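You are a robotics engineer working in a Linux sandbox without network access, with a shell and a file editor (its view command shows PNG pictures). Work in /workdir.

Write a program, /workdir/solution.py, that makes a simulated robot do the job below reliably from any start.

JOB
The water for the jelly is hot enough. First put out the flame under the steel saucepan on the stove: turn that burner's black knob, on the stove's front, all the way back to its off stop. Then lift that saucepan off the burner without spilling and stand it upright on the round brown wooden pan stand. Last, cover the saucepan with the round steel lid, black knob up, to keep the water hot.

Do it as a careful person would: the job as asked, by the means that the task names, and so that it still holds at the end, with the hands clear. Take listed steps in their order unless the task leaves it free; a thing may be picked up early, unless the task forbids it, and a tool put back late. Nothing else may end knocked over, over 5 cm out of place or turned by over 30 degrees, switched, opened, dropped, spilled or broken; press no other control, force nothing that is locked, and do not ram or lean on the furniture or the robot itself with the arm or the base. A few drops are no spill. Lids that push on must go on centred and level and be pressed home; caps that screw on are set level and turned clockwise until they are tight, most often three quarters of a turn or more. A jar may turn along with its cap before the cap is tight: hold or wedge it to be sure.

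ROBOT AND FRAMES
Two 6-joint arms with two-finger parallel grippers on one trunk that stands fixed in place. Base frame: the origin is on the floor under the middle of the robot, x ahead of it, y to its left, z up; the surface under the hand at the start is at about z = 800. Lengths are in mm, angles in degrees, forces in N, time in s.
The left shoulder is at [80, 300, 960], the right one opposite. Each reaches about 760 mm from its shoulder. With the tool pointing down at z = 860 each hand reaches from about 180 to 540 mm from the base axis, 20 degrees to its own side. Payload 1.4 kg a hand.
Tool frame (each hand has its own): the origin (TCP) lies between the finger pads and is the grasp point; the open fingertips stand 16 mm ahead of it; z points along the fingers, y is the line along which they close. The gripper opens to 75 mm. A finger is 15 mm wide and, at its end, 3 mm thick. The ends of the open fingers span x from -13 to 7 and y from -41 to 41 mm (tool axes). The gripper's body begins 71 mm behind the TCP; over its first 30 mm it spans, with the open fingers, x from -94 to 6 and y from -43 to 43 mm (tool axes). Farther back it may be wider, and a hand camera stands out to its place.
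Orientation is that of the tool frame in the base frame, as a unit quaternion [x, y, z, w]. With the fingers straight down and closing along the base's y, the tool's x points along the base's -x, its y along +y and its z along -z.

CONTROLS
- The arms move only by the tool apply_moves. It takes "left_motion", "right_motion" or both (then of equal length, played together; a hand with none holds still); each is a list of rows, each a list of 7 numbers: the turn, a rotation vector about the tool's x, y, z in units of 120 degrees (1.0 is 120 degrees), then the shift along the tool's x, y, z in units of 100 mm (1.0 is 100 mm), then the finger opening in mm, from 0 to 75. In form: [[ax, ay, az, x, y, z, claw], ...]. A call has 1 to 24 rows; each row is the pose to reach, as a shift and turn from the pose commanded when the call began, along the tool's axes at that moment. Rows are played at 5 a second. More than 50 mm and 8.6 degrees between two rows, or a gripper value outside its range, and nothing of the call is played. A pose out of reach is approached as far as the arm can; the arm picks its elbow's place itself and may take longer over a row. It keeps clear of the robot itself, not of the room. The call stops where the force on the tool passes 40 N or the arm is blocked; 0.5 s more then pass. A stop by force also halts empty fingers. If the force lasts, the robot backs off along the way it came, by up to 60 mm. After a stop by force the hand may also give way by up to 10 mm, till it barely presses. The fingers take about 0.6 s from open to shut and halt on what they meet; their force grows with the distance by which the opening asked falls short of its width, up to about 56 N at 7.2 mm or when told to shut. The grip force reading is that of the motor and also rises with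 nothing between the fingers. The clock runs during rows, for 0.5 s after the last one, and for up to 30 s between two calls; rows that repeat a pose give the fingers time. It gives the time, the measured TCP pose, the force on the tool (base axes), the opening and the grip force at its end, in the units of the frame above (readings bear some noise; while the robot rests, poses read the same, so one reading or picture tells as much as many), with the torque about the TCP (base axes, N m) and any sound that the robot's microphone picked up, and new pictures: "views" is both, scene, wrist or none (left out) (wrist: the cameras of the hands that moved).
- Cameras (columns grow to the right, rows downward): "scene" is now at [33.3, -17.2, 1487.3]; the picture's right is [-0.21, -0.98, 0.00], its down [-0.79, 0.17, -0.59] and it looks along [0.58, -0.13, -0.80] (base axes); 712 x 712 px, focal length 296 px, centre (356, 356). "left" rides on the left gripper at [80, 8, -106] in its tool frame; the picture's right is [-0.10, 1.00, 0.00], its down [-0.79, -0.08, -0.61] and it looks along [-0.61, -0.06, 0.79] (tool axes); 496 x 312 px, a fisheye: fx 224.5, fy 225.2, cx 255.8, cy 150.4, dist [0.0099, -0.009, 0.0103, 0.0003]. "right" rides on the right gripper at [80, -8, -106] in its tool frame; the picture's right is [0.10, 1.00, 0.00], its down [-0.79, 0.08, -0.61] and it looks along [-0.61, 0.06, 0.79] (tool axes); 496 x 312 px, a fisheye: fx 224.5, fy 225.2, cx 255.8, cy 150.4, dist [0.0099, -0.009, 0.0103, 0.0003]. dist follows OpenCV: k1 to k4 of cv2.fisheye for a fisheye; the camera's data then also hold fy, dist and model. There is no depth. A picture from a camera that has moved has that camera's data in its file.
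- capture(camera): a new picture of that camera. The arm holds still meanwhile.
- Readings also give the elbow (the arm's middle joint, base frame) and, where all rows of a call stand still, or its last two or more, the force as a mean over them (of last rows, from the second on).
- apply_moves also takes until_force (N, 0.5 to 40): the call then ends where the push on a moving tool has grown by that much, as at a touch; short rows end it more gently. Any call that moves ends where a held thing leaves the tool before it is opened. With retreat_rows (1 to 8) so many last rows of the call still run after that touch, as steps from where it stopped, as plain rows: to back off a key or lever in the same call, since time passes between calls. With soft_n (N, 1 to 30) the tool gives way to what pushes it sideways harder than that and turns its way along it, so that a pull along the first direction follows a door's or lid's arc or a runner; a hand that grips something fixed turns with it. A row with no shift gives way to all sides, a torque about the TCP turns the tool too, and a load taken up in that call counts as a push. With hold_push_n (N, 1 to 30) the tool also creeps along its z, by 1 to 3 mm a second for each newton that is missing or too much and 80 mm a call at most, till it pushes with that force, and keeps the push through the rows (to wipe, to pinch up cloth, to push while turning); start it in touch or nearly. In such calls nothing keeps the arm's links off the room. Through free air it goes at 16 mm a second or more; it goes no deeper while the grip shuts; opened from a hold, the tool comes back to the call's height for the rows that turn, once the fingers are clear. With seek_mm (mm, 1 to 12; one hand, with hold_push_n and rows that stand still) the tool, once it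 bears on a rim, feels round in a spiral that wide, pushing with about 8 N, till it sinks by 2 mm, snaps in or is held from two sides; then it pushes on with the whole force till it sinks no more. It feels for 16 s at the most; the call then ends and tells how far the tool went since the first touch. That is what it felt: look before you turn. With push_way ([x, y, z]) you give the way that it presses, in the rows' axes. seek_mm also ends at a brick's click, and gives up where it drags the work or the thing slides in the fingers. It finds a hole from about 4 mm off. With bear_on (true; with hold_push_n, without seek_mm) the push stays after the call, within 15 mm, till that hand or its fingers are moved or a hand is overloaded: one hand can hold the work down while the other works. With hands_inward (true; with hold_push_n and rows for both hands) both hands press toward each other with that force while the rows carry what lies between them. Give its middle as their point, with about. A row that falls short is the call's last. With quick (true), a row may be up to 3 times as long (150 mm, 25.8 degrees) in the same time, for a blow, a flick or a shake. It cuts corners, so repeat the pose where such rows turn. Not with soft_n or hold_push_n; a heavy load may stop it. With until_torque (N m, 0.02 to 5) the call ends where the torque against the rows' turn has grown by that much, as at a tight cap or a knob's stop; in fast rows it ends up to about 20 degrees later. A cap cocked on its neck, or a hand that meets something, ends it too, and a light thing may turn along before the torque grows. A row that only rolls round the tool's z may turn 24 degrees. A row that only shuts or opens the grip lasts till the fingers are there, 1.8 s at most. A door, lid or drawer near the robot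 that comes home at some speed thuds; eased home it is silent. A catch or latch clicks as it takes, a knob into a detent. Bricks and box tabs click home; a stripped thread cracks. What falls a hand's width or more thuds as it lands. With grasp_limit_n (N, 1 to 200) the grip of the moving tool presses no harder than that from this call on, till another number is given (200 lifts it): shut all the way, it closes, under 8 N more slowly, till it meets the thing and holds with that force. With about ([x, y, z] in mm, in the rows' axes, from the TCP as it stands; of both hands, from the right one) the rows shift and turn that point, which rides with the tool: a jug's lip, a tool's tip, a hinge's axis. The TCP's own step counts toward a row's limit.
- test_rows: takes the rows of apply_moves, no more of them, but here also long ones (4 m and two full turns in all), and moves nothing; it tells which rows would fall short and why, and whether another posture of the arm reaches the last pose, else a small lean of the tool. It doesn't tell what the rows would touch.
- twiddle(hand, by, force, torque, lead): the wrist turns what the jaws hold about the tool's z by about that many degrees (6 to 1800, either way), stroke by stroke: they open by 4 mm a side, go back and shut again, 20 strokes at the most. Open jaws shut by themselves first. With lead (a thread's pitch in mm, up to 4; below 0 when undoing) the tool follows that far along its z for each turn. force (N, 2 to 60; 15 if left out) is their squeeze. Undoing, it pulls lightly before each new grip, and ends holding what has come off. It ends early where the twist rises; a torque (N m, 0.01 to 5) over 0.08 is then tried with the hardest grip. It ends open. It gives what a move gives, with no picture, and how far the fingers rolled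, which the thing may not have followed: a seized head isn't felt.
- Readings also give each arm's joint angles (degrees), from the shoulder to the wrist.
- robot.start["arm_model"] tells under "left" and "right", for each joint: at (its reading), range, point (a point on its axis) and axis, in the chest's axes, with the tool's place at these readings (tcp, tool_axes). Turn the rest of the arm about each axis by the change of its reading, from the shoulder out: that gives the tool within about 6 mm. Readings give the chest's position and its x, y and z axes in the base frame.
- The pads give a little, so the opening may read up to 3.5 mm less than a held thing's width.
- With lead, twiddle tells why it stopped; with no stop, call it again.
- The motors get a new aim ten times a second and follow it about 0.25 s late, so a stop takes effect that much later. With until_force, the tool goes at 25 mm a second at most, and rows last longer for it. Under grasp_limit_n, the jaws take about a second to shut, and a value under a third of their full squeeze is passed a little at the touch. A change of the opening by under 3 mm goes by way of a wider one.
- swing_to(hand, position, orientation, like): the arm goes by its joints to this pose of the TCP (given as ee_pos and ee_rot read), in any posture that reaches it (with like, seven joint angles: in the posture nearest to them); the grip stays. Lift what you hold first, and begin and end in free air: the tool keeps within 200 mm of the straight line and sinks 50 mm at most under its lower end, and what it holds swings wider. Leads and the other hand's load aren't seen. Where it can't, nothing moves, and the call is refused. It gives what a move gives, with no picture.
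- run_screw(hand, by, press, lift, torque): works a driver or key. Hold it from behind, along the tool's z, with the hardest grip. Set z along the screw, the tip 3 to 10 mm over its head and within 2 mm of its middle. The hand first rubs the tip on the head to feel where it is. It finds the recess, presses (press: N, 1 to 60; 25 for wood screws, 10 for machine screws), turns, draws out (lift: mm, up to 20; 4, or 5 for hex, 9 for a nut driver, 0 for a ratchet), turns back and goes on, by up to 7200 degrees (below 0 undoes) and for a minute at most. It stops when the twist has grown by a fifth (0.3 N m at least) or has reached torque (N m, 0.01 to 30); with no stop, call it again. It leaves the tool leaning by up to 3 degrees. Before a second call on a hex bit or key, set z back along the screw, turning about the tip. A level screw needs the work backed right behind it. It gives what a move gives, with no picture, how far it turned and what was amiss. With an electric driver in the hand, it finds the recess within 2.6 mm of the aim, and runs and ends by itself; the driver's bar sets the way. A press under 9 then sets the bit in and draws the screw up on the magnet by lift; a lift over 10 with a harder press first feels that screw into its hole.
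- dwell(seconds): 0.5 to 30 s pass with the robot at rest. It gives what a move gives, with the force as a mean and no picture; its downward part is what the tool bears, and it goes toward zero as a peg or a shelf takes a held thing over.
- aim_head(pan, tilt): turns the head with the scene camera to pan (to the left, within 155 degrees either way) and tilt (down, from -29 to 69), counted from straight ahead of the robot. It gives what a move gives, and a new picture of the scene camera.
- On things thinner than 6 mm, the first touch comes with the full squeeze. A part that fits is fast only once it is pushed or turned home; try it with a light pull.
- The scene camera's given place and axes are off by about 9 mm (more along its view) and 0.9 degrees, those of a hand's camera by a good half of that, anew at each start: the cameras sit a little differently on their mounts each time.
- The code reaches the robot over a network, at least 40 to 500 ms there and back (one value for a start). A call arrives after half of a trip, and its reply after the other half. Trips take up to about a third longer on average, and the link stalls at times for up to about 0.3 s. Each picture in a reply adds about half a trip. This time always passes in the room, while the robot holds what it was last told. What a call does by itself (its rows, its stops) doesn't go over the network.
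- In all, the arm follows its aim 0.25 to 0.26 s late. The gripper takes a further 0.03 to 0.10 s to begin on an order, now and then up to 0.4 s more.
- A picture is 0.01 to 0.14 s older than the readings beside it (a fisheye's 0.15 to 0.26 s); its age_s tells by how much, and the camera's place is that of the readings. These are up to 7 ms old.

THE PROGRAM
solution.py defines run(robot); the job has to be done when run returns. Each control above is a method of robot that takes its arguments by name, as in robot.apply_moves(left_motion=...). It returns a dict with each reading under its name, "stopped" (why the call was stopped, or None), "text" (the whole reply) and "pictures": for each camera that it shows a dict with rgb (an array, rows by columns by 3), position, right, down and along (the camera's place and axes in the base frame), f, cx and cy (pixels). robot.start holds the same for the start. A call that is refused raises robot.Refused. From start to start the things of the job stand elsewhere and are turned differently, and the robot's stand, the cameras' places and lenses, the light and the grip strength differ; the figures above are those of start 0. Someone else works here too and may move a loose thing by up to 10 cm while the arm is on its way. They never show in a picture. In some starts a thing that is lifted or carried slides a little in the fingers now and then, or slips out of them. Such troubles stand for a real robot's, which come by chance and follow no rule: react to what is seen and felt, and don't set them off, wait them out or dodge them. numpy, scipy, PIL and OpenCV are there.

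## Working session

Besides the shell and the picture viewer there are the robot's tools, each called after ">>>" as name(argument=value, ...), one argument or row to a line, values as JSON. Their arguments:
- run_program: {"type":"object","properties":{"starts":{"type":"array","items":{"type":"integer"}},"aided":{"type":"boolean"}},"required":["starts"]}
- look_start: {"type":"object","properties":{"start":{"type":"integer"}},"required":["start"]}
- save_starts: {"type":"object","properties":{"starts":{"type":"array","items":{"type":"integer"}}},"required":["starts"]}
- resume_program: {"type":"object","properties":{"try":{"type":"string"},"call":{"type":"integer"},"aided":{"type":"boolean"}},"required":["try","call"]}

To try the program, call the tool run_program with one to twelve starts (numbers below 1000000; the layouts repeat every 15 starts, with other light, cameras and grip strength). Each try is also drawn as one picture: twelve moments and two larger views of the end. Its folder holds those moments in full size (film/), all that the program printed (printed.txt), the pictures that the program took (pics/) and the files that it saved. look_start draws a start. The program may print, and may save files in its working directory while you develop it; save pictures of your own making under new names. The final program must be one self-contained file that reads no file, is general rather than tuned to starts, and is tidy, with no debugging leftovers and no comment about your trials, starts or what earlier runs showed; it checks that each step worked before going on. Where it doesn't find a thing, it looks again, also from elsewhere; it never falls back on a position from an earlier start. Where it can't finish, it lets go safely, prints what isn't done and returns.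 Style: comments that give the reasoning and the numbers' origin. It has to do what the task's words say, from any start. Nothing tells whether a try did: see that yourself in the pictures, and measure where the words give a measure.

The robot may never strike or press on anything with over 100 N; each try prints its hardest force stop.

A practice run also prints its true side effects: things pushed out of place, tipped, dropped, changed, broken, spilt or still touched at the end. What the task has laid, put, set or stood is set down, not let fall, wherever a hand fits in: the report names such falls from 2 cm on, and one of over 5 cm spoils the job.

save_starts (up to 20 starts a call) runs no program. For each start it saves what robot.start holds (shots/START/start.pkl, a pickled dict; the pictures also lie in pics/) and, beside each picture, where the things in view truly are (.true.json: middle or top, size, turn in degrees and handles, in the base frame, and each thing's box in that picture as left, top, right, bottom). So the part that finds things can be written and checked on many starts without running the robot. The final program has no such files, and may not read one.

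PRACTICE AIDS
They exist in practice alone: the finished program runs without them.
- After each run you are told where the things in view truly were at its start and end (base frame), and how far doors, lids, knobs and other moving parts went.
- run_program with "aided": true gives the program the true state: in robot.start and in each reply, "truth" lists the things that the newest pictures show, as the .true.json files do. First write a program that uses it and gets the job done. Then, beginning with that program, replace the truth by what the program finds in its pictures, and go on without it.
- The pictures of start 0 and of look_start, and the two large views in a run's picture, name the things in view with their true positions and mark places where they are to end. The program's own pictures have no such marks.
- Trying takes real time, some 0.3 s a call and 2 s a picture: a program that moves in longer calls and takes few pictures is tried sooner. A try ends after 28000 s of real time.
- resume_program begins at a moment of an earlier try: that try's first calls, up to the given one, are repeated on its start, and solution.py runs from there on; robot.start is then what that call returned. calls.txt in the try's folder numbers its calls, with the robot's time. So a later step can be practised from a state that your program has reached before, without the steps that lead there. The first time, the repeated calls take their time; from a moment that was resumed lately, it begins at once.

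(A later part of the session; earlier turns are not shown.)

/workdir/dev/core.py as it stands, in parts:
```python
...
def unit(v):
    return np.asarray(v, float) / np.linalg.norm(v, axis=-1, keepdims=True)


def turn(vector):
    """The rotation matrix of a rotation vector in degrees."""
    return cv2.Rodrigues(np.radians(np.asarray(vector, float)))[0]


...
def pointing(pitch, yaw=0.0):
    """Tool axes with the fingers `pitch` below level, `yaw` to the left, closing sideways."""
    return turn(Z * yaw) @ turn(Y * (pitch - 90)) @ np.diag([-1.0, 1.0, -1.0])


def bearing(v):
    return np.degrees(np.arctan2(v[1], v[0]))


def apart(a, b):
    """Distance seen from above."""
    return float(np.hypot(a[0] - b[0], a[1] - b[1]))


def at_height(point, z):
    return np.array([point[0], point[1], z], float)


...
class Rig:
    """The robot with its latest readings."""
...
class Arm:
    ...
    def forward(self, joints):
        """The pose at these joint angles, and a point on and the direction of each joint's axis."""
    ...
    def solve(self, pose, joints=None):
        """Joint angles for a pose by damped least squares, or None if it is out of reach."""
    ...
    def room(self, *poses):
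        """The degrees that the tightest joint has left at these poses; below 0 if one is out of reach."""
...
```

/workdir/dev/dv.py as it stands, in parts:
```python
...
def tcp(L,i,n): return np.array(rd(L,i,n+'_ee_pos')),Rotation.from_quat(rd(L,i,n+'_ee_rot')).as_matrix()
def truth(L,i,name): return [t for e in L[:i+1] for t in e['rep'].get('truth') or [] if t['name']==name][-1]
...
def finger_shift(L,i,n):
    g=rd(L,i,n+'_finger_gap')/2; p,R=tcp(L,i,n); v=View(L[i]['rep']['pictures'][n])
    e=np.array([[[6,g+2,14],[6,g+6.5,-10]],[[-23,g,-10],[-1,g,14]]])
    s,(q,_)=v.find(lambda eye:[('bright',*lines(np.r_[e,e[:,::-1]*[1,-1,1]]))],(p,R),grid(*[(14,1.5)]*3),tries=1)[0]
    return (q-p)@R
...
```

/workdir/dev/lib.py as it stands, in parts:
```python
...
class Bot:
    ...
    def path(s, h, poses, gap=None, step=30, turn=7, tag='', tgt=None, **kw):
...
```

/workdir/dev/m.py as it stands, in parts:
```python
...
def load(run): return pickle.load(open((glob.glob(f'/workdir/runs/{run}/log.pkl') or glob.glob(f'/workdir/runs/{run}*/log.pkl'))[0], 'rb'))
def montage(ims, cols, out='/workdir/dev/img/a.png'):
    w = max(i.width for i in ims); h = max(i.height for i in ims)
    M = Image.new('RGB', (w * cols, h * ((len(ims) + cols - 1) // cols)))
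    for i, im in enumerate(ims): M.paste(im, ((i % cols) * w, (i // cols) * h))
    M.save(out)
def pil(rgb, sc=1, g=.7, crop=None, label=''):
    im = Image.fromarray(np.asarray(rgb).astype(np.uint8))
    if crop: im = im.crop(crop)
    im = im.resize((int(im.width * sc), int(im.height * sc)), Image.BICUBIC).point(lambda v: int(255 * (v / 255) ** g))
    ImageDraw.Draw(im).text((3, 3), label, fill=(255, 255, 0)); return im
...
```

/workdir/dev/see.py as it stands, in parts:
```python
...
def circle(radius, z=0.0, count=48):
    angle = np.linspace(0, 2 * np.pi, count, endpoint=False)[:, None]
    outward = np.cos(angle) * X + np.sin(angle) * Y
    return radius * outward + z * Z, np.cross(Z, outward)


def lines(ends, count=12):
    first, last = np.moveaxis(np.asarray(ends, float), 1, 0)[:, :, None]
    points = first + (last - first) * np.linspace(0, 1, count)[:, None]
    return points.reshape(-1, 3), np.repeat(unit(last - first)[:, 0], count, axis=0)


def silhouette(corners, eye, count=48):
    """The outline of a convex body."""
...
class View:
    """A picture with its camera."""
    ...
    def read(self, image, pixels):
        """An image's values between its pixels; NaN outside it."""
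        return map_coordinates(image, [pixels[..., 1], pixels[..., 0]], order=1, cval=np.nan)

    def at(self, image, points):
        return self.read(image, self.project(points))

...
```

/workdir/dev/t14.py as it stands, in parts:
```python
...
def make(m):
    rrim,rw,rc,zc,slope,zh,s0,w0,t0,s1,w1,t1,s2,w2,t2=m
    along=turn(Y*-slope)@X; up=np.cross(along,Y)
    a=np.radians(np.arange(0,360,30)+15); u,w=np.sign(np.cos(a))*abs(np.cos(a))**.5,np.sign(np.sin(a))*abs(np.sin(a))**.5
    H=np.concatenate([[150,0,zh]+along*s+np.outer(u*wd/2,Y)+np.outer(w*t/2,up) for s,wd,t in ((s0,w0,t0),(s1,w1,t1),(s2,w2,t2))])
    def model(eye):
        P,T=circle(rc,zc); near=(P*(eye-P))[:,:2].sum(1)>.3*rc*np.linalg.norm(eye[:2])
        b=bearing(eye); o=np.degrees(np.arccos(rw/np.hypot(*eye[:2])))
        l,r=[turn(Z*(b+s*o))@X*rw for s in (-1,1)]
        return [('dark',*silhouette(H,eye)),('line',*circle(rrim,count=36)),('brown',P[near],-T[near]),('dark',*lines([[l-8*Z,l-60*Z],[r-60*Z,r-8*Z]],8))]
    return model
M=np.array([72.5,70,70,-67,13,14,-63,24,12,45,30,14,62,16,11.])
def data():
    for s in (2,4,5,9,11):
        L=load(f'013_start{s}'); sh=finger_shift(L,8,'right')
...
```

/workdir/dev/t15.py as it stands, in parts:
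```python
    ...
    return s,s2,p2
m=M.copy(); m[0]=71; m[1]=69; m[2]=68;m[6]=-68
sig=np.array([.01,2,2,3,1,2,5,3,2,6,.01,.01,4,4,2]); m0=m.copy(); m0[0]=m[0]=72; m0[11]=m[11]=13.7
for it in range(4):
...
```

View /workdir/dev/img/a.png

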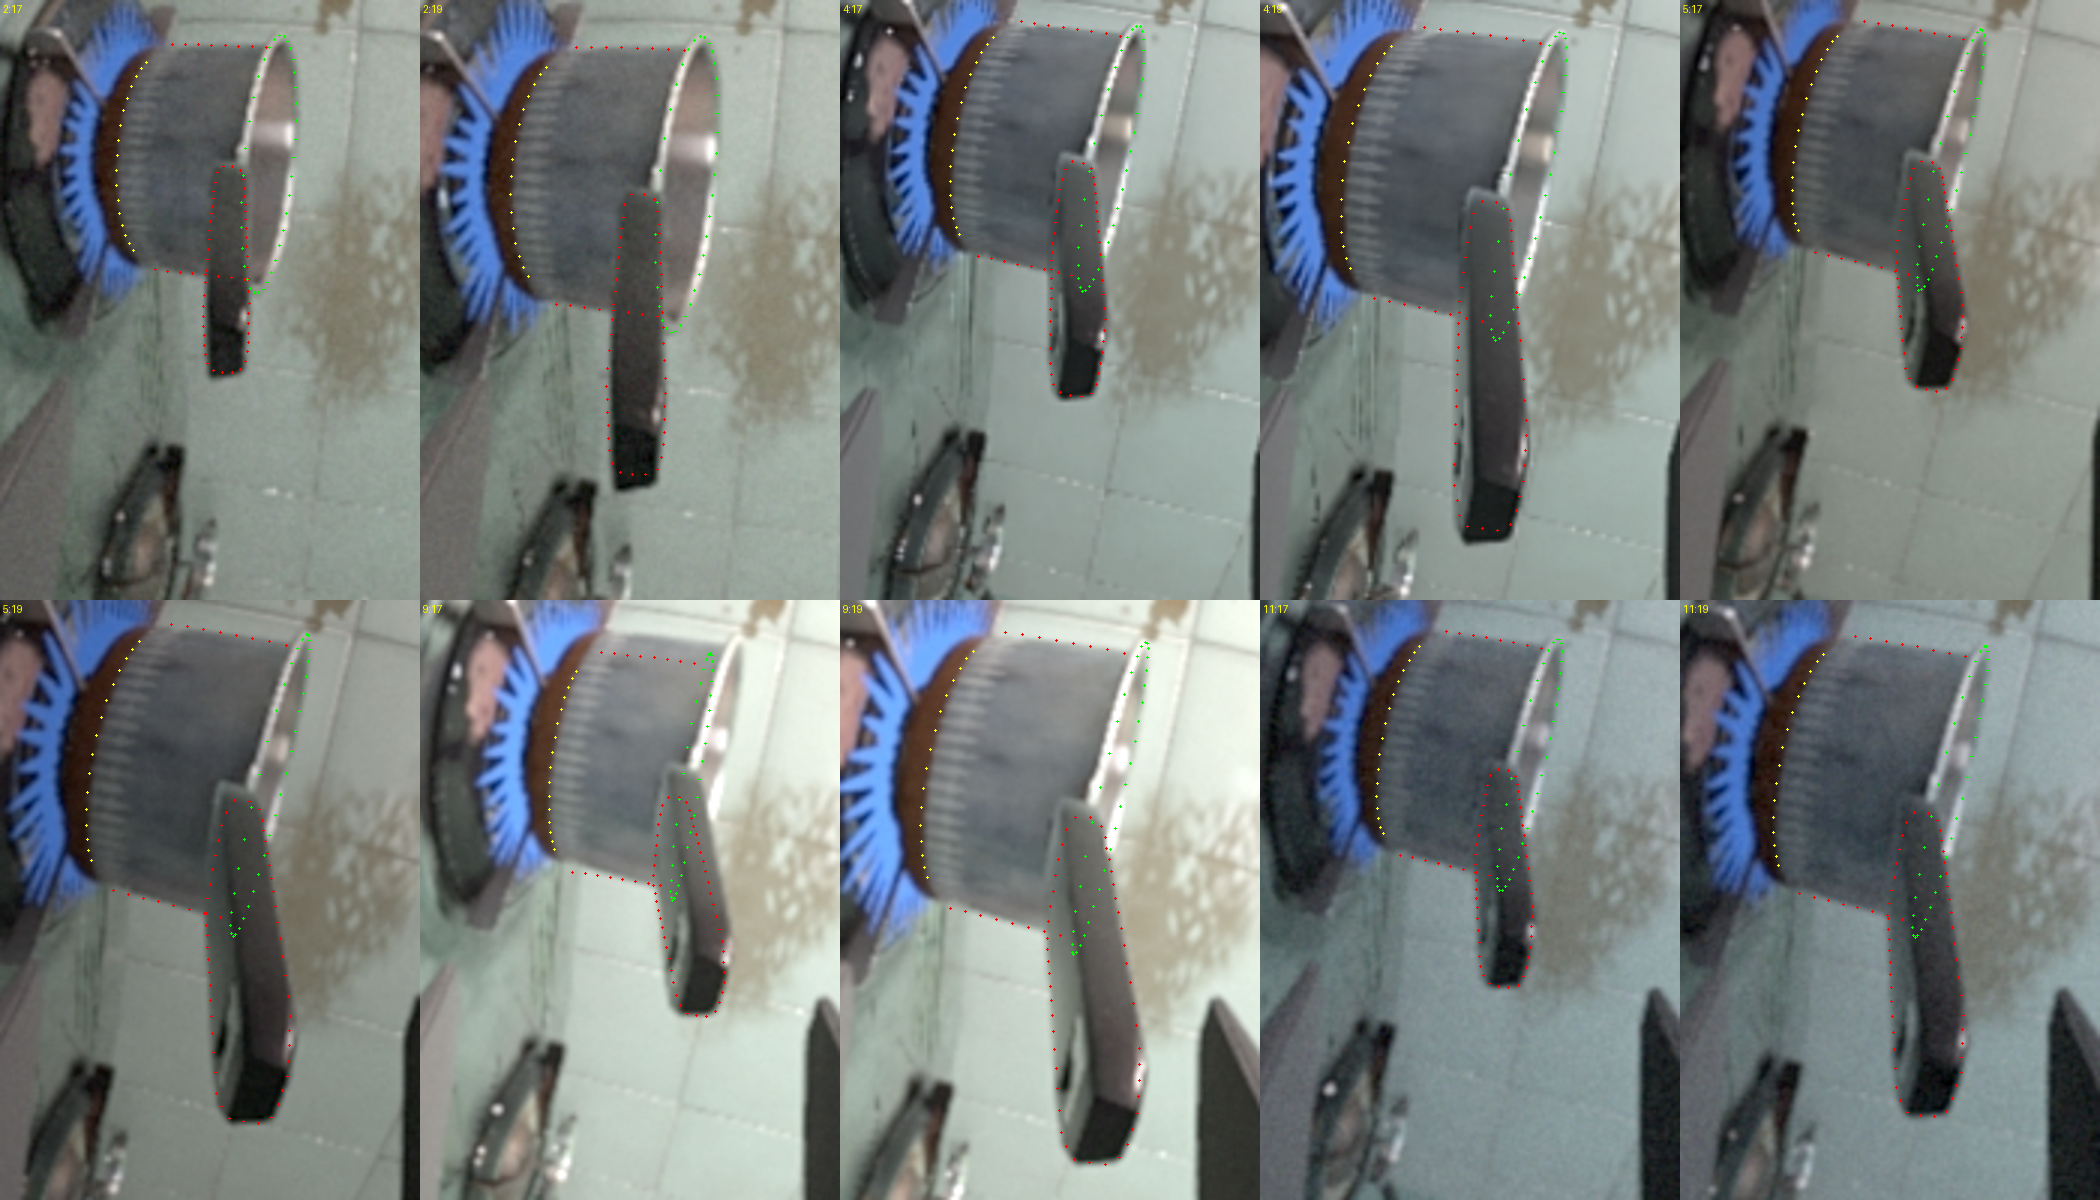

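```bash
cd /workdir/dev; python3 - <<'E'
s=open('t14.py').read()
s=s.replace("rrim,rw,rc,zc,slope,zh,s0,w0,t0,s1,w1,t1,s2,w2,t2=m","rrim,rw,rc,zc,slope,zh,s0,w0,t0,s1,w1,t1,s2,w2,t2,zl,yo=m")
s=s.replace("[150,0,zh]+along*s","[150,yo,zh]+along*s")
a=s.index("        P,T=circle(rc,zc)"); b=s.index("    return model")
s=s[:a]+'''        b=bearing(eye); o=np.degrees(np.arccos(rw/np.hypot(*eye[:2])))
        l,r=[turn(Z*(b+s*o))@X*rw for s in (-1,1)]
        def arc(r,z,a0,a1,n):
            a=np.radians(b+np.linspace(a0,a1,n))[:,None]; out=np.cos(a)*X+np.sin(a)*Y
            return r*out+z*Z,np.cross(Z,out)*np.sign(a1-a0)
        return [('dark',*silhouette(H,eye)),('line',*arc(rrim,0,80,280,16)),('dark',*arc(rrim,zl,10,-70,12)),('brown',*arc(rc,zc,60,-60,16)),('dark',*lines([[l-8*Z,l-55*Z],[r-55*Z,r-20*Z]],8))]
'''+s[b:]
s=s.replace("62,16,11.])","62,16,11.,-2,0])")
open('t14.py','w').write(s)
s=open('t15.py').read()
s=s.replace("m=M.copy(); m[0]=71; m[1]=69; m[2]=68;m[6]=-68","m=np.array([72,66,62,-67,13.5,14,-62,26,13,48,30,13.7,60,16,12,-2,0.])")
s=s.replace("sig=np.array([.01,2,2,3,1,2,5,3,2,6,.01,.01,4,4,2])","sig=np.array([.01,2,2,3,1,2,2,.3,2,6,.01,.01,.01,4,2,1,3])")
open('t15.py','w').write(s)
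E
rm -f img/a.png; time python3 t15.py
```

```text
[75. 75.]
[ 72.   65.6  59.5 -67.4  13.7  13.3 -47.8  26.   12.5  49.2  30.   13.7  60.   18.7  11.5  -2.1 -12.5]
[75.5 77.5]
[ 72.   65.8  59.8 -67.3  14.   13.1 -44.7  46.7  13.1  46.   30.   13.7  60.   18.9  11.8  -2.1  -0.1]
[75.7 81.2]
[ 72.   65.9  59.6 -67.3  14.2  13.7 -46.3  46.7  13.3  45.3  30.   13.7  60.   20.2  11.9  -1.8  -0.4]
[76.7 82.2]
[ 72.   65.6  59.6 -67.   14.2  13.8 -46.6  46.9  13.2  45.3  30.   13.7  60.   19.8  11.6  -1.8  -0.3]
2:15 0.73 0.83 [  6.2  -4.7 -30.9] [-3.1  3.4  1.2] grip [  7.2  -6.7 -22.3] tool [-14.4 -26.7 172.5]
2:17 0.75 0.85 [  5.1  -3.3 -27.1] [-2.6  3.4  0.9] grip [  6.   -4.9 -18.5] tool [-12.2 -13.3 122.6]
2:19 0.75 0.84 [  5.5  -2.9 -25.3] [-2.3  3.6 -1.1] grip [  6.9   0.8 -16.3] tool [ -5.9 -11.4  73.8]
2:22 0.75 0.81 [  1.7  -0.1 -20.8] [-1.4  3.2 -0.4] grip [  2.8   1.5 -12.6] tool [ -6.5 -11.8  14.7]
4:15 0.79 0.81 [-0.1  2.4 -6.6] [2.3 1.3 1.5] grip [ 0.2 -2.3 -3. ] tool [-10.7  -8.6 161.6]
4:17 0.80 0.81 [-1.5 -0.3 -5. ] [2.6 1.1 1. ] grip [-1.3 -3.5 -1.8] tool [ -8.4  -1.4 111.8]
4:19 0.78 0.82 [-2.6 -0.  -1.8] [3.  0.8 0.7] grip [-2.4 -2.6  0.7] tool [-9.   0.7 59.7]
4:22 0.74 0.79 [-1.8 -2.1 -1.9] [3.2 0.8 0. ] grip [-1.5 -3.1  0.6] tool [-11.5   1.7   8.2]
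5:15 0.76 0.81 [-2.  -0.1  2.6] [4.1 0.7 1. ] grip [-1.9 -3.9  4.8] tool [-13.6  -0.9 158. ]
5:17 0.76 0.83 [-1.2 -2.8  4.4] [4.2 0.4 0.7] grip [-1.1 -5.8  5.9] tool [-11.    6.  110.3]
5:19 0.74 0.82 [-2.7 -2.7  6.1] [4.4 0.2 0.4] grip [-2.7 -5.   7.1] tool [-11.    6.1  59.5]
5:22 0.76 0.82 [-2.3 -4.   6.3] [4.9 0.1 0.3] grip [-2.3 -6.   7.1] tool [-15.1   6.8   5.9]
9:15 0.78 0.85 [-14.5   4.9  26.1] [ 2.4 -1.8  0.6] grip [-14.9   2.7  21.7] tool [ -6.2  12.4 141.4]
9:17 0.77 0.85 [-13.4   2.6  25.3] [ 2.2 -1.8  0.6] grip [-13.8   0.6  20.7] tool [-6.2 16.9 94.5]
9:19 0.75 0.82 [-14.3   2.9  26.4] [ 2.4 -2.2  0.4] grip [-14.7   1.3  20.9] tool [-6.2 14.7 43.8]
9:22 0.84 0.77 [-16.7   2.8  25.3] [ 2.3 -2.3  1. ] grip [-17.2  -0.4  19.6] tool [ -9.8  16.6 -11.9]
11:15 0.76 0.80 [-5.4  3.2  7.3] [3.8 0.3 1.4] grip [-5.4 -1.6  8.5] tool [ -8.5   3.  154. ]
11:17 0.77 0.82 [-5.1  0.5  9.8] [3.7 0.1 1.2] grip [-5.2 -3.6 10.3] tool [ -8.5   7.1 106.9]
11:19 0.77 0.80 [-6.4 -0.2 11. ] [ 4.2 -0.2  1.1] grip [-6.5 -4.1 10.9] tool [-9.4  8.5 53.7]
11:22 0.78 0.84 [-6.5 -2.  11.3] [ 4.3 -0.4  0.7] grip [-6.6 -4.8 10.8] tool [-14.2   9.8   1.5]
real	0m32.113s
user	0m34.345s
sys	0m0.137s
```

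View /workdir/dev/img/a.png

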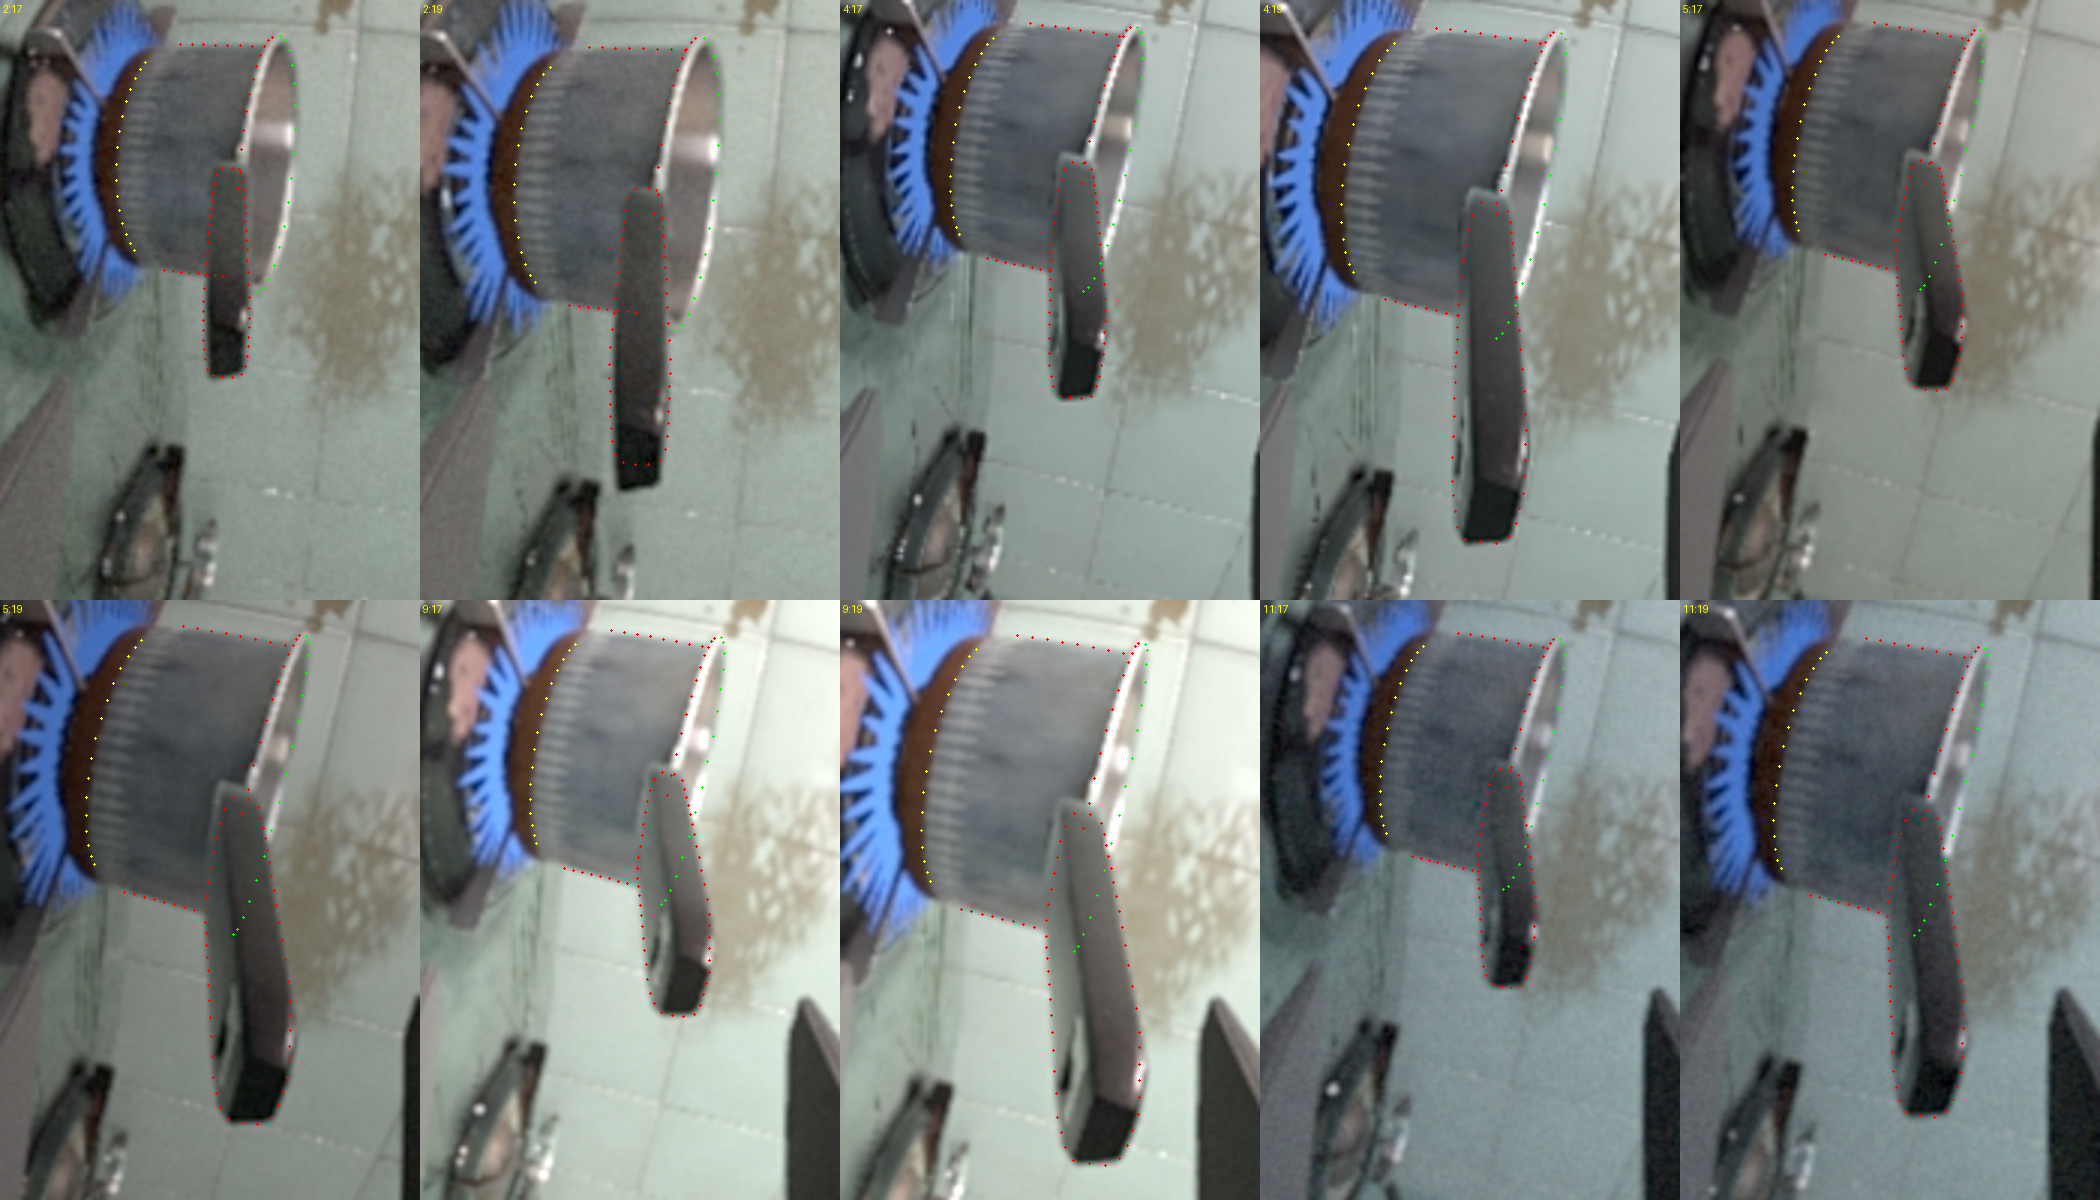

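```bash
cd /workdir/dev; cat > t16.py <<'E'
exec(open('dv.py').read())
ims=[]
for s in (4,9,5,11):
    L=load(f'013_start{s}'); sh=finger_shift(L,8,'right')
    for i in [i for i,e in enumerate(L) if e['who']=='pan' and e['name']=='capture'][2:]:
        t=tcp(L,i,'right'); v=View(L[i]['rep']['pictures']['right'],t[1]@sh); K=np.array(truth(L,i,'left burner knob')['centre'])
        # rectified view, image axes: x to the right, z up
        r=unit(K-v.eye); e1=unit(np.cross(r,Z)); e2=np.cross(r,e1)
        g=np.linspace(-55,55,330); P=K+e1*g[None,:,None]+e2*g[:,None,None]
        ims.append(pil(np.stack([np.nan_to_num(v.at(v.rgb[...,c],P)) for c in range(3)],-1).clip(0,255),1,.5,None,f'{s}:{i} {r.round(2)}'))
montage(ims,4)
E
rm -f img/a.png; python3 t16.py; for r in 010_start0 011_start1 011_start3 011_start7 011_start13; do echo $r; grep -E "knob>grip|left burner knob|knob apply" ../runs/$r/dev.txt | cut -c1-150; done
```

```text
010_start0
 16 t=22.6 knob>grip apply_moves r3 p=[557.1, -95.3, 860.2] gap=37.4 F=[-3.1, -1.7, 1.3]
       left burner knob {'centre': [579.0, -97.0, 856.0], 'handles': [[563.0, -97.0, 856.0]], 'now': 89.9}
 18 t=26.3 knob apply_moves r12 p=[561.5, -94.0, 851.8] gap=37.3 F=[11.2, 5.2, -6.1]
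       left burner knob {'centre': [579.0, -97.0, 856.0], 'handles': [[562.0, -97.0, 856.0]], 'now': 30.0}
 20 t=28.5 knob>grip apply_moves r3 p=[558.6, -95.6, 851.5] gap=75.1 F=[5.6, 2.8, -3.1]
       left burner knob {'centre': [579.0, -97.0, 856.0], 'handles': [[562.0, -97.0, 856.0]], 'now': 30.0}
011_start1
 17 t=19.7 knob>grip apply_moves l3 p=[556.1, 7.5, 856.3] gap=32.9 F=[-3.2, 2.1, 1.3]
       left burner knob {'centre': [579.0, 3.0, 856.0], 'handles': [[563.0, 3.0, 856.0]], 'now': 87.7}
 19 t=24.4 knob apply_moves l20 p=[556.3, -8.0, 877.6] gap=8.5 F=[2.7, -3.5, 1.1] STOP stopped in row 20 (left hand): the held thing left the tool; th
       left burner knob {'centre': [579.0, 3.0, 856.0], 'handles': [[563.0, 3.0, 856.0]], 'now': 6.5}
 21 t=26.2 knob>grip apply_moves l3 p=[553.8, -2.4, 864.8] gap=75.1 F=[1.5, -1.2, -0.6]
       left burner knob {'centre': [579.0, 3.0, 856.0], 'handles': [[563.0, 3.0, 856.0]], 'now': 16.1}
011_start3
 16 t=18.6 knob>grip apply_moves l3 p=[555.0, 60.8, 853.2] gap=30.2 F=[-2.0, 1.3, 1.5]
       left burner knob {'centre': [579.0, 53.0, 856.0], 'handles': [[563.0, 53.0, 856.0]], 'now': 89.8}
 18 t=23.3 knob apply_moves l20 p=[550.9, 50.1, 861.0] gap=25.4 F=[-9.6, 8.4, 1.1]
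       left burner knob {'centre': [579.0, 53.0, 856.0], 'handles': [[563.0, 53.0, 856.0]], 'now': 32.9}
 20 t=25.9 knob>grip apply_moves l3 p=[550.2, 49.4, 861.4] gap=74.6 F=[1.0, -2.7, 0.2]
       left burner knob {'centre': [579.0, 53.0, 856.0], 'handles': [[563.0, 53.0, 856.0]], 'now': 32.9}
011_start7
 16 t=18.7 knob>grip apply_moves l3 p=[556.3, 5.8, 858.1] gap=33.2 F=[-4.2, 1.6, 1.2]
       left burner knob {'centre': [579.0, 3.0, 856.0], 'handles': [[563.0, 3.0, 856.0]], 'now': 88.5}
 18 t=23.9 knob apply_moves l20 p=[556.3, -15.9, 882.9] gap=0.0 F=[1.1, -5.6, 2.5]
       left burner knob {'centre': [579.0, 3.0, 856.0], 'handles': [[563.0, 3.0, 856.0]], 'now': 0.3}
 20 t=25.7 knob>grip apply_moves l3 p=[557.3, -0.5, 863.6] gap=74.8 F=[-0.3, -1.0, 0.3]
       left burner knob {'centre': [579.0, 3.0, 856.0], 'handles': [[563.0, 3.0, 856.0]], 'now': 0.4}
011_start13
 17 t=18.2 knob>grip apply_moves r3 p=[607.7, -245.3, 859.9] gap=37.4 F=[-4.2, -1.9, 1.2]
       left burner knob {'centre': [629.0, -247.0, 856.0], 'handles': [[613.0, -247.0, 856.0]], 'now': 90.0}
 19 t=23.0 knob apply_moves r20 p=[607.1, -248.9, 861.0] gap=37.4 F=[-4.8, 0.9, 0.8]
       left burner knob {'centre': [629.0, -247.0, 856.0], 'handles': [[612.0, -247.0, 856.0]], 'now': -0.0}
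 21 t=24.5 knob>grip apply_moves r3 p=[608.2, -249.6, 863.3] gap=75.1 F=[0.1, 1.0, 2.0]
       left burner knob {'centre': [629.0, -247.0, 856.0], 'handles': [[612.0, -247.0, 856.0]], 'now': -0.0}
```

View /workdir/dev/img/a.png

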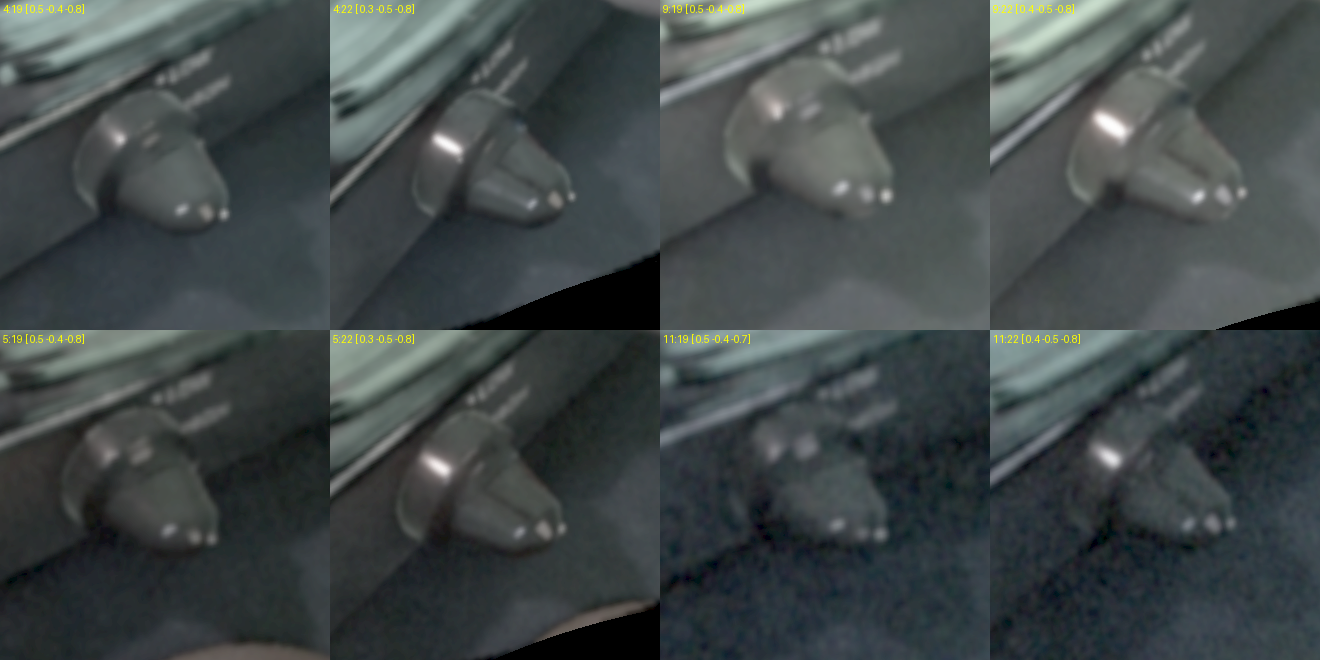

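```bash
cd /workdir/dev; cat > t17.py <<'E'
exec(open('dv.py').read())
import json
class R0:
    def __init__(s,st): s.start=st
for n in range(15):
    st=pickle.load(open(f'../shots/{n}/start.pkl','rb')); rig=Rig(R0(st))
    T={t['name']:t for f in ('scene','left','right') for t in json.load(open(f'../shots/{n}/pics/000_{f}.true.json'))['things']}
    L=at_height(T['saucepan lid']['centre'],832); P=at_height(T['wooden pan stand']['centre'],925)
    def at(arm, point, pitch, up=0): return point + up * Z, pointing(pitch, bearing(point - arm.points[0]))
    out=f"{n:2d} K{T['left burner knob']['centre'][:2]} L{L[:2]} P{P[:2]} "
    for a in (rig.left,rig.right):
        out+=' | '+' '.join(f'{a.room(at(a,L,p),at(a,L,p,150),at(a,P,p,60),at(a,P,p)):3.0f}' for p in range(45,91,5))
    print(out)
print(rig.left.low,rig.left.high)
E
python3 t17.py; rm -f img/a.png; python3 - <<'E'
import sys; sys.path.insert(0,'/workdir/dev')
from m import *
for r in ('011_start3','011_start13'):
    L=load(r); print([(i,list(e['rep']['pictures'])) for i,e in enumerate(L) if e['who'].startswith(('lid','pan>carry')) and e['rep'].get('pictures')])
E
```

```text
 0 K[579.0, -97.0] L[ 444. -174.] P[392. 156.]  |  38  -1  -1  -1  -1  -1  -1  -1  -1  -1 |  41  43  29  -1  -1  -1  -1  -1  -1  -1
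 1 K[579.0, 3.0] L[ 430. -186.] P[348. -16.]  |  37  -1  -1  -1  -1  -1  -1  -1  -1  -1 |  37  42  47  43  35  28  20  12   3  -1
 2 K[629.0, -147.0] L[ 400. -111.] P[405. 237.]  |  40  45  39  26  -1  -1  -1  -1  -1  -1 |  -1  -1  -1  -1  -1  -1  -1  -1  -1  -1
 3 K[579.0, 53.0] L[464. 108.] P[418. 345.]  |  42  48  49  41  32  23  14   2  -1  -1 |  -1  -1  -1  -1  -1  -1  -1  -1  -1  -1
 4 K[579.0, 3.0] L[ 400. -284.] P[406.  -8.]  |  -1  -1  -1  -1  -1  -1  -1  -1  -1  -1 |  26  31  36  39  31  22  11  -1  -1  -1
 5 K[529.0, 53.0] L[ 346. -119.] P[424.  79.]  |  56  53  43  33  21  -1  -1  -1  -1  -1 |  25  30  36  28  11  -1  -1  -1  -1  -1
 6 K[579.0, -197.0] L[ 427. -129.] P[368. 200.]  |  35  40  30  -1  -1  -1  -1  -1  -1  -1 |  41  35  -1  -1  -1  -1  -1  -1  -1  -1
 7 K[579.0, 3.0] L[422.  -4.] P[409. 231.]  |  41  46  47  38  29  19   6  -1  -1  -1 |  -1  -1  -1  -1  -1  -1  -1  -1  -1  -1
 8 K[579.0, 3.0] L[ 426. -167.] P[360.  78.]  |  45  30  -1  -1  -1  -1  -1  -1  -1  -1 |  37  42  45  36  26  15  -1  -1  -1  -1
 9 K[579.0, 3.0] L[405.  12.] P[456. 198.]  |  52  57  49  40  32  23  13   1  -1  -1 |  -1  -1  -1  -1  -1  -1  -1  -1  -1  -1
10 K[579.0, 3.0] L[ 470. -107.] P[349. 198.]  |  32  37  -1  -1  -1  -1  -1  -1  -1  -1 |  52  40  -1  -1  -1  -1  -1  -1  -1  -1
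11 K[579.0, 53.0] L[374. -78.] P[392. 219.]  |  38  44  45  36  25  13  -1  -1  -1  -1 |  30  -1  -1  -1  -1  -1  -1  -1  -1  -1
12 K[579.0, 3.0] L[ 467. -176.] P[383. 130.]  |  -1  -1  -1  -1  -1  -1  -1  -1  -1  -1 |  46  48  37  24  -1  -1  -1  -1  -1  -1
13 K[629.0, -247.0] L[401. -92.] P[444. 198.]  |  50  51  41  30  17  -1  -1  -1  -1  -1 |  -1  -1  -1  -1  -1  -1  -1  -1  -1  -1
14 K[579.0, 3.0] L[ 400. -281.] P[441.  97.]  |  -1  -1  -1  -1  -1  -1  -1  -1  -1  -1 |  26  31  34  16  -1  -1  -1  -1  -1  -1
[-148.  -88.    2.  -88.    2. -118.] [173. 118. 175.  88. 178. 118.]
[]
[(40, ['scene']), (41, ['scene']), (42, ['right']), (43, ['scene']), (44, ['right']), (45, ['scene']), (46, ['right']), (55, ['left']), (59, ['left']), (63, ['left']), (65, ['left']), (67, ['left']), (68, ['scene']), (70, ['left']), (71, ['scene']), (75, ['left']), (76, ['scene']), (78, ['left']), (80, ['left']), (82, ['left']), (84, ['left']), (86, ['left']), (88, ['scene'])]
```

```bash
cd /workdir/dev; rm -f img/a.png; python3 m.py 4 1 0.7 011_start13:55,59,65,70,75,80,84,86 011_start13:43,68,71,76@60,150,556,462
```

```text
(no output)
```

View /workdir/dev/img/a.png

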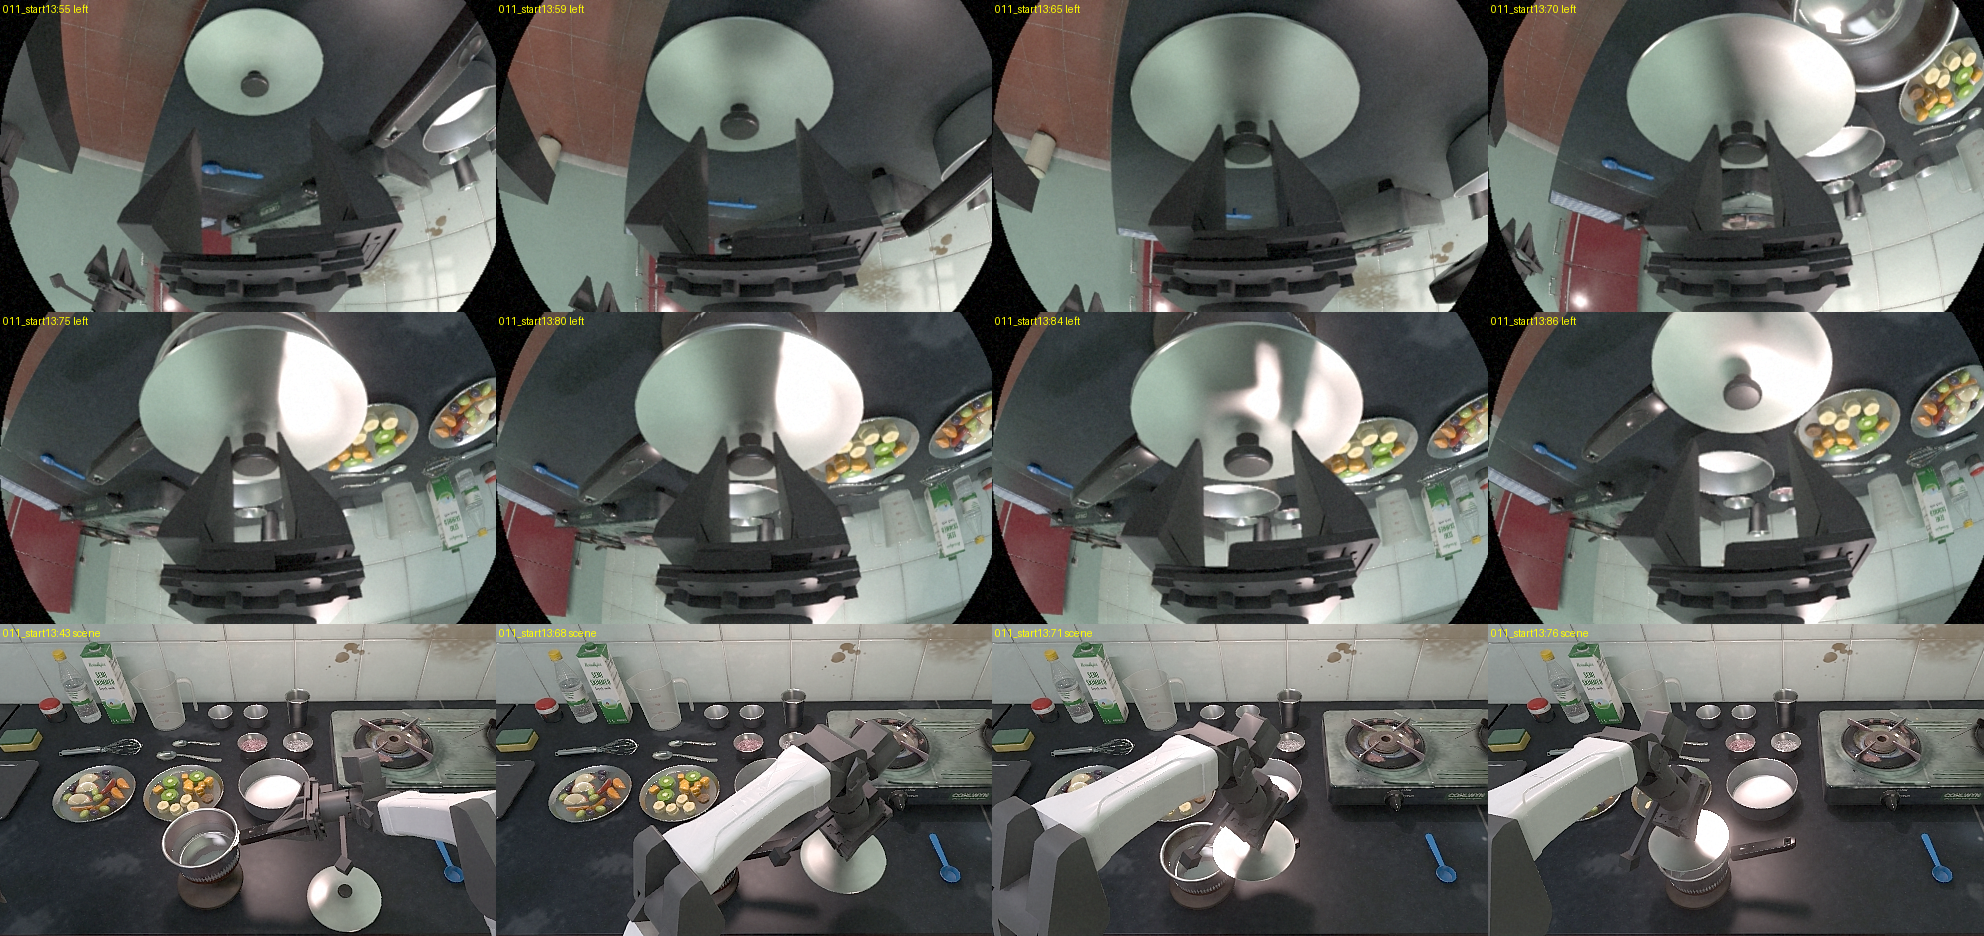

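```bash
cd /workdir/dev; for r in 010_start0 011_start1 011_start3 011_start7 011_start13; do echo $r; grep -E "^yaw|^lid|steel saucepan|saucepan lid" ../runs/$r/dev.txt | sed -n '2p;6p;7p;8p;9p;10p;11p' | cut -c1-170; done; cat > t18.py <<'E'
exec(open('dv.py').read())
import json
class R0:
    def __init__(s,st): s.start=st
def levers(arm, joints, centre):
    _, points, axes = arm.forward(joints)
    return np.einsum('ij,ij->i', np.cross(centre - points, -Z), axes)
for n in range(15):
    st=pickle.load(open(f'../shots/{n}/start.pkl','rb')); rig=Rig(R0(st)); arm=rig.right
    T={t['name']:t for f in ('scene','left','right') for t in json.load(open(f'../shots/{n}/pics/000_{f}.true.json'))['things']}
    L=at_height(T['saucepan lid']['centre'],832); S=at_height(T['wooden pan stand']['centre'],851)
    hd = np.array(T['steel saucepan']['handles'][0]); c = hd[:2] + [150, -7]
    R = pointing(13, -2.7) @ turn(Z * -90)
    if R[1, 0] < 0: R = R @ turn(Z * 180)
    p = hd - 10 * R[:, 2] + 8 * R[:, 0]; C = np.array([c[0] - 8, c[1], 950]); com = R.T @ (C - p)
    def pose(C, yaw): R1 = turn(Z * yaw) @ R; return C - R1 @ com, R1
    q=arm.solve((p,R)); out=f'{n:2d} {abs(levers(arm,q,C)[3:]).max():3.0f}'
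    for yaw in range(20,131,10):
        q1=arm.solve(pose(S,yaw),q)
        if q1 is None: out+=' |    -      '; continue
        q=q1; room=min((q-arm.low).min(),(arm.high-q).min()); h=turn(Z*(177.3+yaw))@X
        d=min(apart(S+h*r,L) for r in range(70,214,5))
        out+=f' |{abs(levers(arm,q,S)[3:]).max():3.0f} {room:3.0f} {d:3.0f}'
    print(out)
print('      '+''.join(f' |{y:^11d}' for y in range(20,131,10)))
E
python3 t18.py
```

```text
010_start0
yaw 90 162.95621251150737
       steel saucepan {'centre': [388.0, 91.0, 871.0], 'tilt': 0, 'yaw': -99.0, 'foot_top_z': [813.0, 928.0], 'handles': [[382.0, 10.0, 907.0]]}
       steel saucepan {'centre': [388.0, 91.0, 871.0], 'tilt': 0, 'yaw': -99.0, 'foot_top_z': [813.0, 928.0], 'handles': [[382.0, 10.0, 907.0]]}
lid right 55 12.55
       saucepan lid {'centre': [444.0, -174.0, 816.0], 'tilt': 0, 'yaw': -114.0, 'foot_top_z': [800.0, 833.0], 'handles': [[444.0, -174.0, 827.0]]}
       saucepan lid {'centre': [445.0, -174.0, 816.0], 'tilt': 0, 'yaw': -115.0, 'foot_top_z': [800.0, 833.0], 'handles': [[445.0, -174.0, 827.0]]}
       saucepan lid {'centre': [440.0, -176.0, 955.0], 'tilt': 2, 'yaw': -115.0, 'foot_top_z': [934.0, 976.0], 'handles': [[440.0, -176.0, 966.0]]}
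011_start1
yaw 69 211.3180620897855
       steel saucepan {'centre': [329.0, -64.0, 871.0], 'tilt': 0, 'yaw': -119.0, 'foot_top_z': [813.0, 928.0], 'handles': [[295.0, -138.0, 907.0]]}
       steel saucepan {'centre': [329.0, -64.0, 871.0], 'tilt': 0, 'yaw': -119.0, 'foot_top_z': [813.0, 928.0], 'handles': [[295.0, -138.0, 907.0]]}
lid right 75 12.75
       saucepan lid {'centre': [430.0, -186.0, 816.0], 'tilt': 0, 'yaw': -91.0, 'foot_top_z': [800.0, 833.0], 'handles': [[430.0, -186.0, 827.0]]}
       saucepan lid {'centre': [429.0, -183.0, 817.0], 'tilt': 0, 'yaw': -90.0, 'foot_top_z': [800.0, 833.0], 'handles': [[429.0, -183.0, 827.0]]}
       saucepan lid {'centre': [426.0, -184.0, 956.0], 'tilt': 2, 'yaw': -90.0, 'foot_top_z': [937.0, 976.0], 'handles': [[427.0, -184.0, 967.0]]}
011_start3
yaw 108 160.44912998340106
011_start7
yaw 99 152.32691276036172
       steel saucepan {'centre': [427.0, 172.0, 871.0], 'tilt': 0, 'yaw': -86.0, 'foot_top_z': [813.0, 928.0], 'handles': [[439.0, 92.0, 907.0]]}
       steel saucepan {'centre': [427.0, 172.0, 871.0], 'tilt': 0, 'yaw': -86.0, 'foot_top_z': [813.0, 928.0], 'handles': [[439.0, 92.0, 907.0]]}
lid left 70 12.7
       saucepan lid {'centre': [422.0, -4.0, 816.0], 'tilt': 0, 'yaw': 133.0, 'foot_top_z': [800.0, 833.0], 'handles': [[422.0, -4.0, 827.0]]}
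       saucepan lid {'centre': [423.0, -3.0, 816.0], 'tilt': 0, 'yaw': 133.0, 'foot_top_z': [800.0, 833.0], 'handles': [[423.0, -3.0, 827.0]]}
       saucepan lid {'centre': [420.0, -4.0, 958.0], 'tilt': 14, 'yaw': 133.0, 'foot_top_z': [920.0, 997.0], 'handles': [[418.0, -2.0, 969.0]]}
011_start13
yaw 93 156.74325806409348
       steel saucepan {'centre': [456.0, 128.0, 871.0], 'tilt': 0, 'yaw': -94.0, 'foot_top_z': [813.0, 928.0], 'handles': [[457.0, 47.0, 907.0]]}
       steel saucepan {'centre': [456.0, 128.0, 871.0], 'tilt': 0, 'yaw': -94.0, 'foot_top_z': [813.0, 928.0], 'handles': [[457.0, 47.0, 907.0]]}
lid left 65 12.65
       saucepan lid {'centre': [401.0, -92.0, 816.0], 'tilt': 0, 'yaw': 141.0, 'foot_top_z': [800.0, 833.0], 'handles': [[401.0, -92.0, 827.0]]}
       saucepan lid {'centre': [413.0, -92.0, 816.0], 'tilt': 0, 'yaw': 142.0, 'foot_top_z': [800.0, 833.0], 'handles': [[413.0, -92.0, 827.0]]}
       saucepan lid {'centre': [409.0, -86.0, 957.0], 'tilt': 1, 'yaw': 143.0, 'foot_top_z': [938.0, 976.0], 'handles': [[410.0, -86.0, 967.0]]}
 0 366 |229   2 331 |303  14 317 |363  16 294 |388  12 262 |365  14 226 |307  21 190 |235  33 159 |162  25 135 |226  16 124 |309  11 130 |    -       |    -      
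 1 338 |    -       |    -       |    -       |    -       |    -       |191  10 141 |288  12 117 |304  11  90 |233   8  60 |    -       |    -       |    -      
 2 380 |230   2 331 |299  13 307 |355  20 274 |386  22 237 |380  23 203 |341  27 172 |282  36 149 |214  34 138 |163  23 143 |248  15 162 |    -       |    -      
 3 323 |230   2 244 |294  12 232 |347  19 216 |381  24 195 |387  28 167 |365  32 134 |320  36  98 |262  41  62 |197  31  35 |    -       |    -       |    -      
 4 338 |284   0 262 |    -       |    -       |    -       |220   8 146 |171  22 111 |264  14  82 |313  11  66 |249   2  75 |    -       |    -       |    -      
 5 309 |273   9 166 |346  12 140 |386   7 110 |371   8  77 |311  15  41 |235  26   5 |158  25  33 |233  16  69 |311  11 103 |    -       |    -       |    -      
 6 385 |    -       |279  10 319 |344  18 297 |383  16 266 |382  16 230 |340  20 195 |275  29 163 |204  32 138 |176  21 125 |265  14 129 |    -       |    -      
 7 338 |234   3 229 |302  13 215 |358  20 195 |386  22 169 |379  22 138 |338  27 103 |277  36  66 |209  33  34 |168  22  30 |255  14  60 |    -       |    -      
 8 338 |    -       |290   7 249 |    -       |    -       |336   2 188 |254  11 155 |172  24 119 |218  17  84 |305  11  54 |285  12  45 |    -       |    -      
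 9 338 |271   9 162 |334  17 142 |377  23 117 |387  22  89 |361  24  58 |308  31  25 |243  39   9 |173  27  42 |210  18  74 |    -       |    -       |    -      
10 338 |    -       |264   8 329 |333  17 316 |379  15 296 |385  14 267 |346  18 231 |282  26 195 |210  33 162 |170  22 135 |258  14 120 |314  11 121 |    -      
11 323 |222   1 278 |294  12 256 |352  19 225 |385  20 189 |380  20 154 |339  24 121 |277  33  96 |207  33  88 |171  22  99 |259  14 126 |    -       |    -      
12 338 |223   1 323 |301  13 310 |365  12 294 |388   8 269 |358  11 236 |292  20 200 |217  32 165 |165  23 134 |253  14 113 |314  11 108 |    -       |    -      
13 388 |263   8 264 |328  17 238 |374  22 205 |388  21 168 |364  23 133 |312  30 104 |246  40  85 |177  28  87 |206  18 107 |296  12 138 |    -       |    -      
14 338 |283  11 349 |350  16 317 |387  10 281 |373  11 246 |318  18 214 |246  29 189 |172  27 173 |215  17 171 |303  12 183 |    -       |    -       |    -      
       |    20      |    30      |    40      |    50      |    60      |    70      |    80      |    90      |    100     |    110     |    120     |    130    
```

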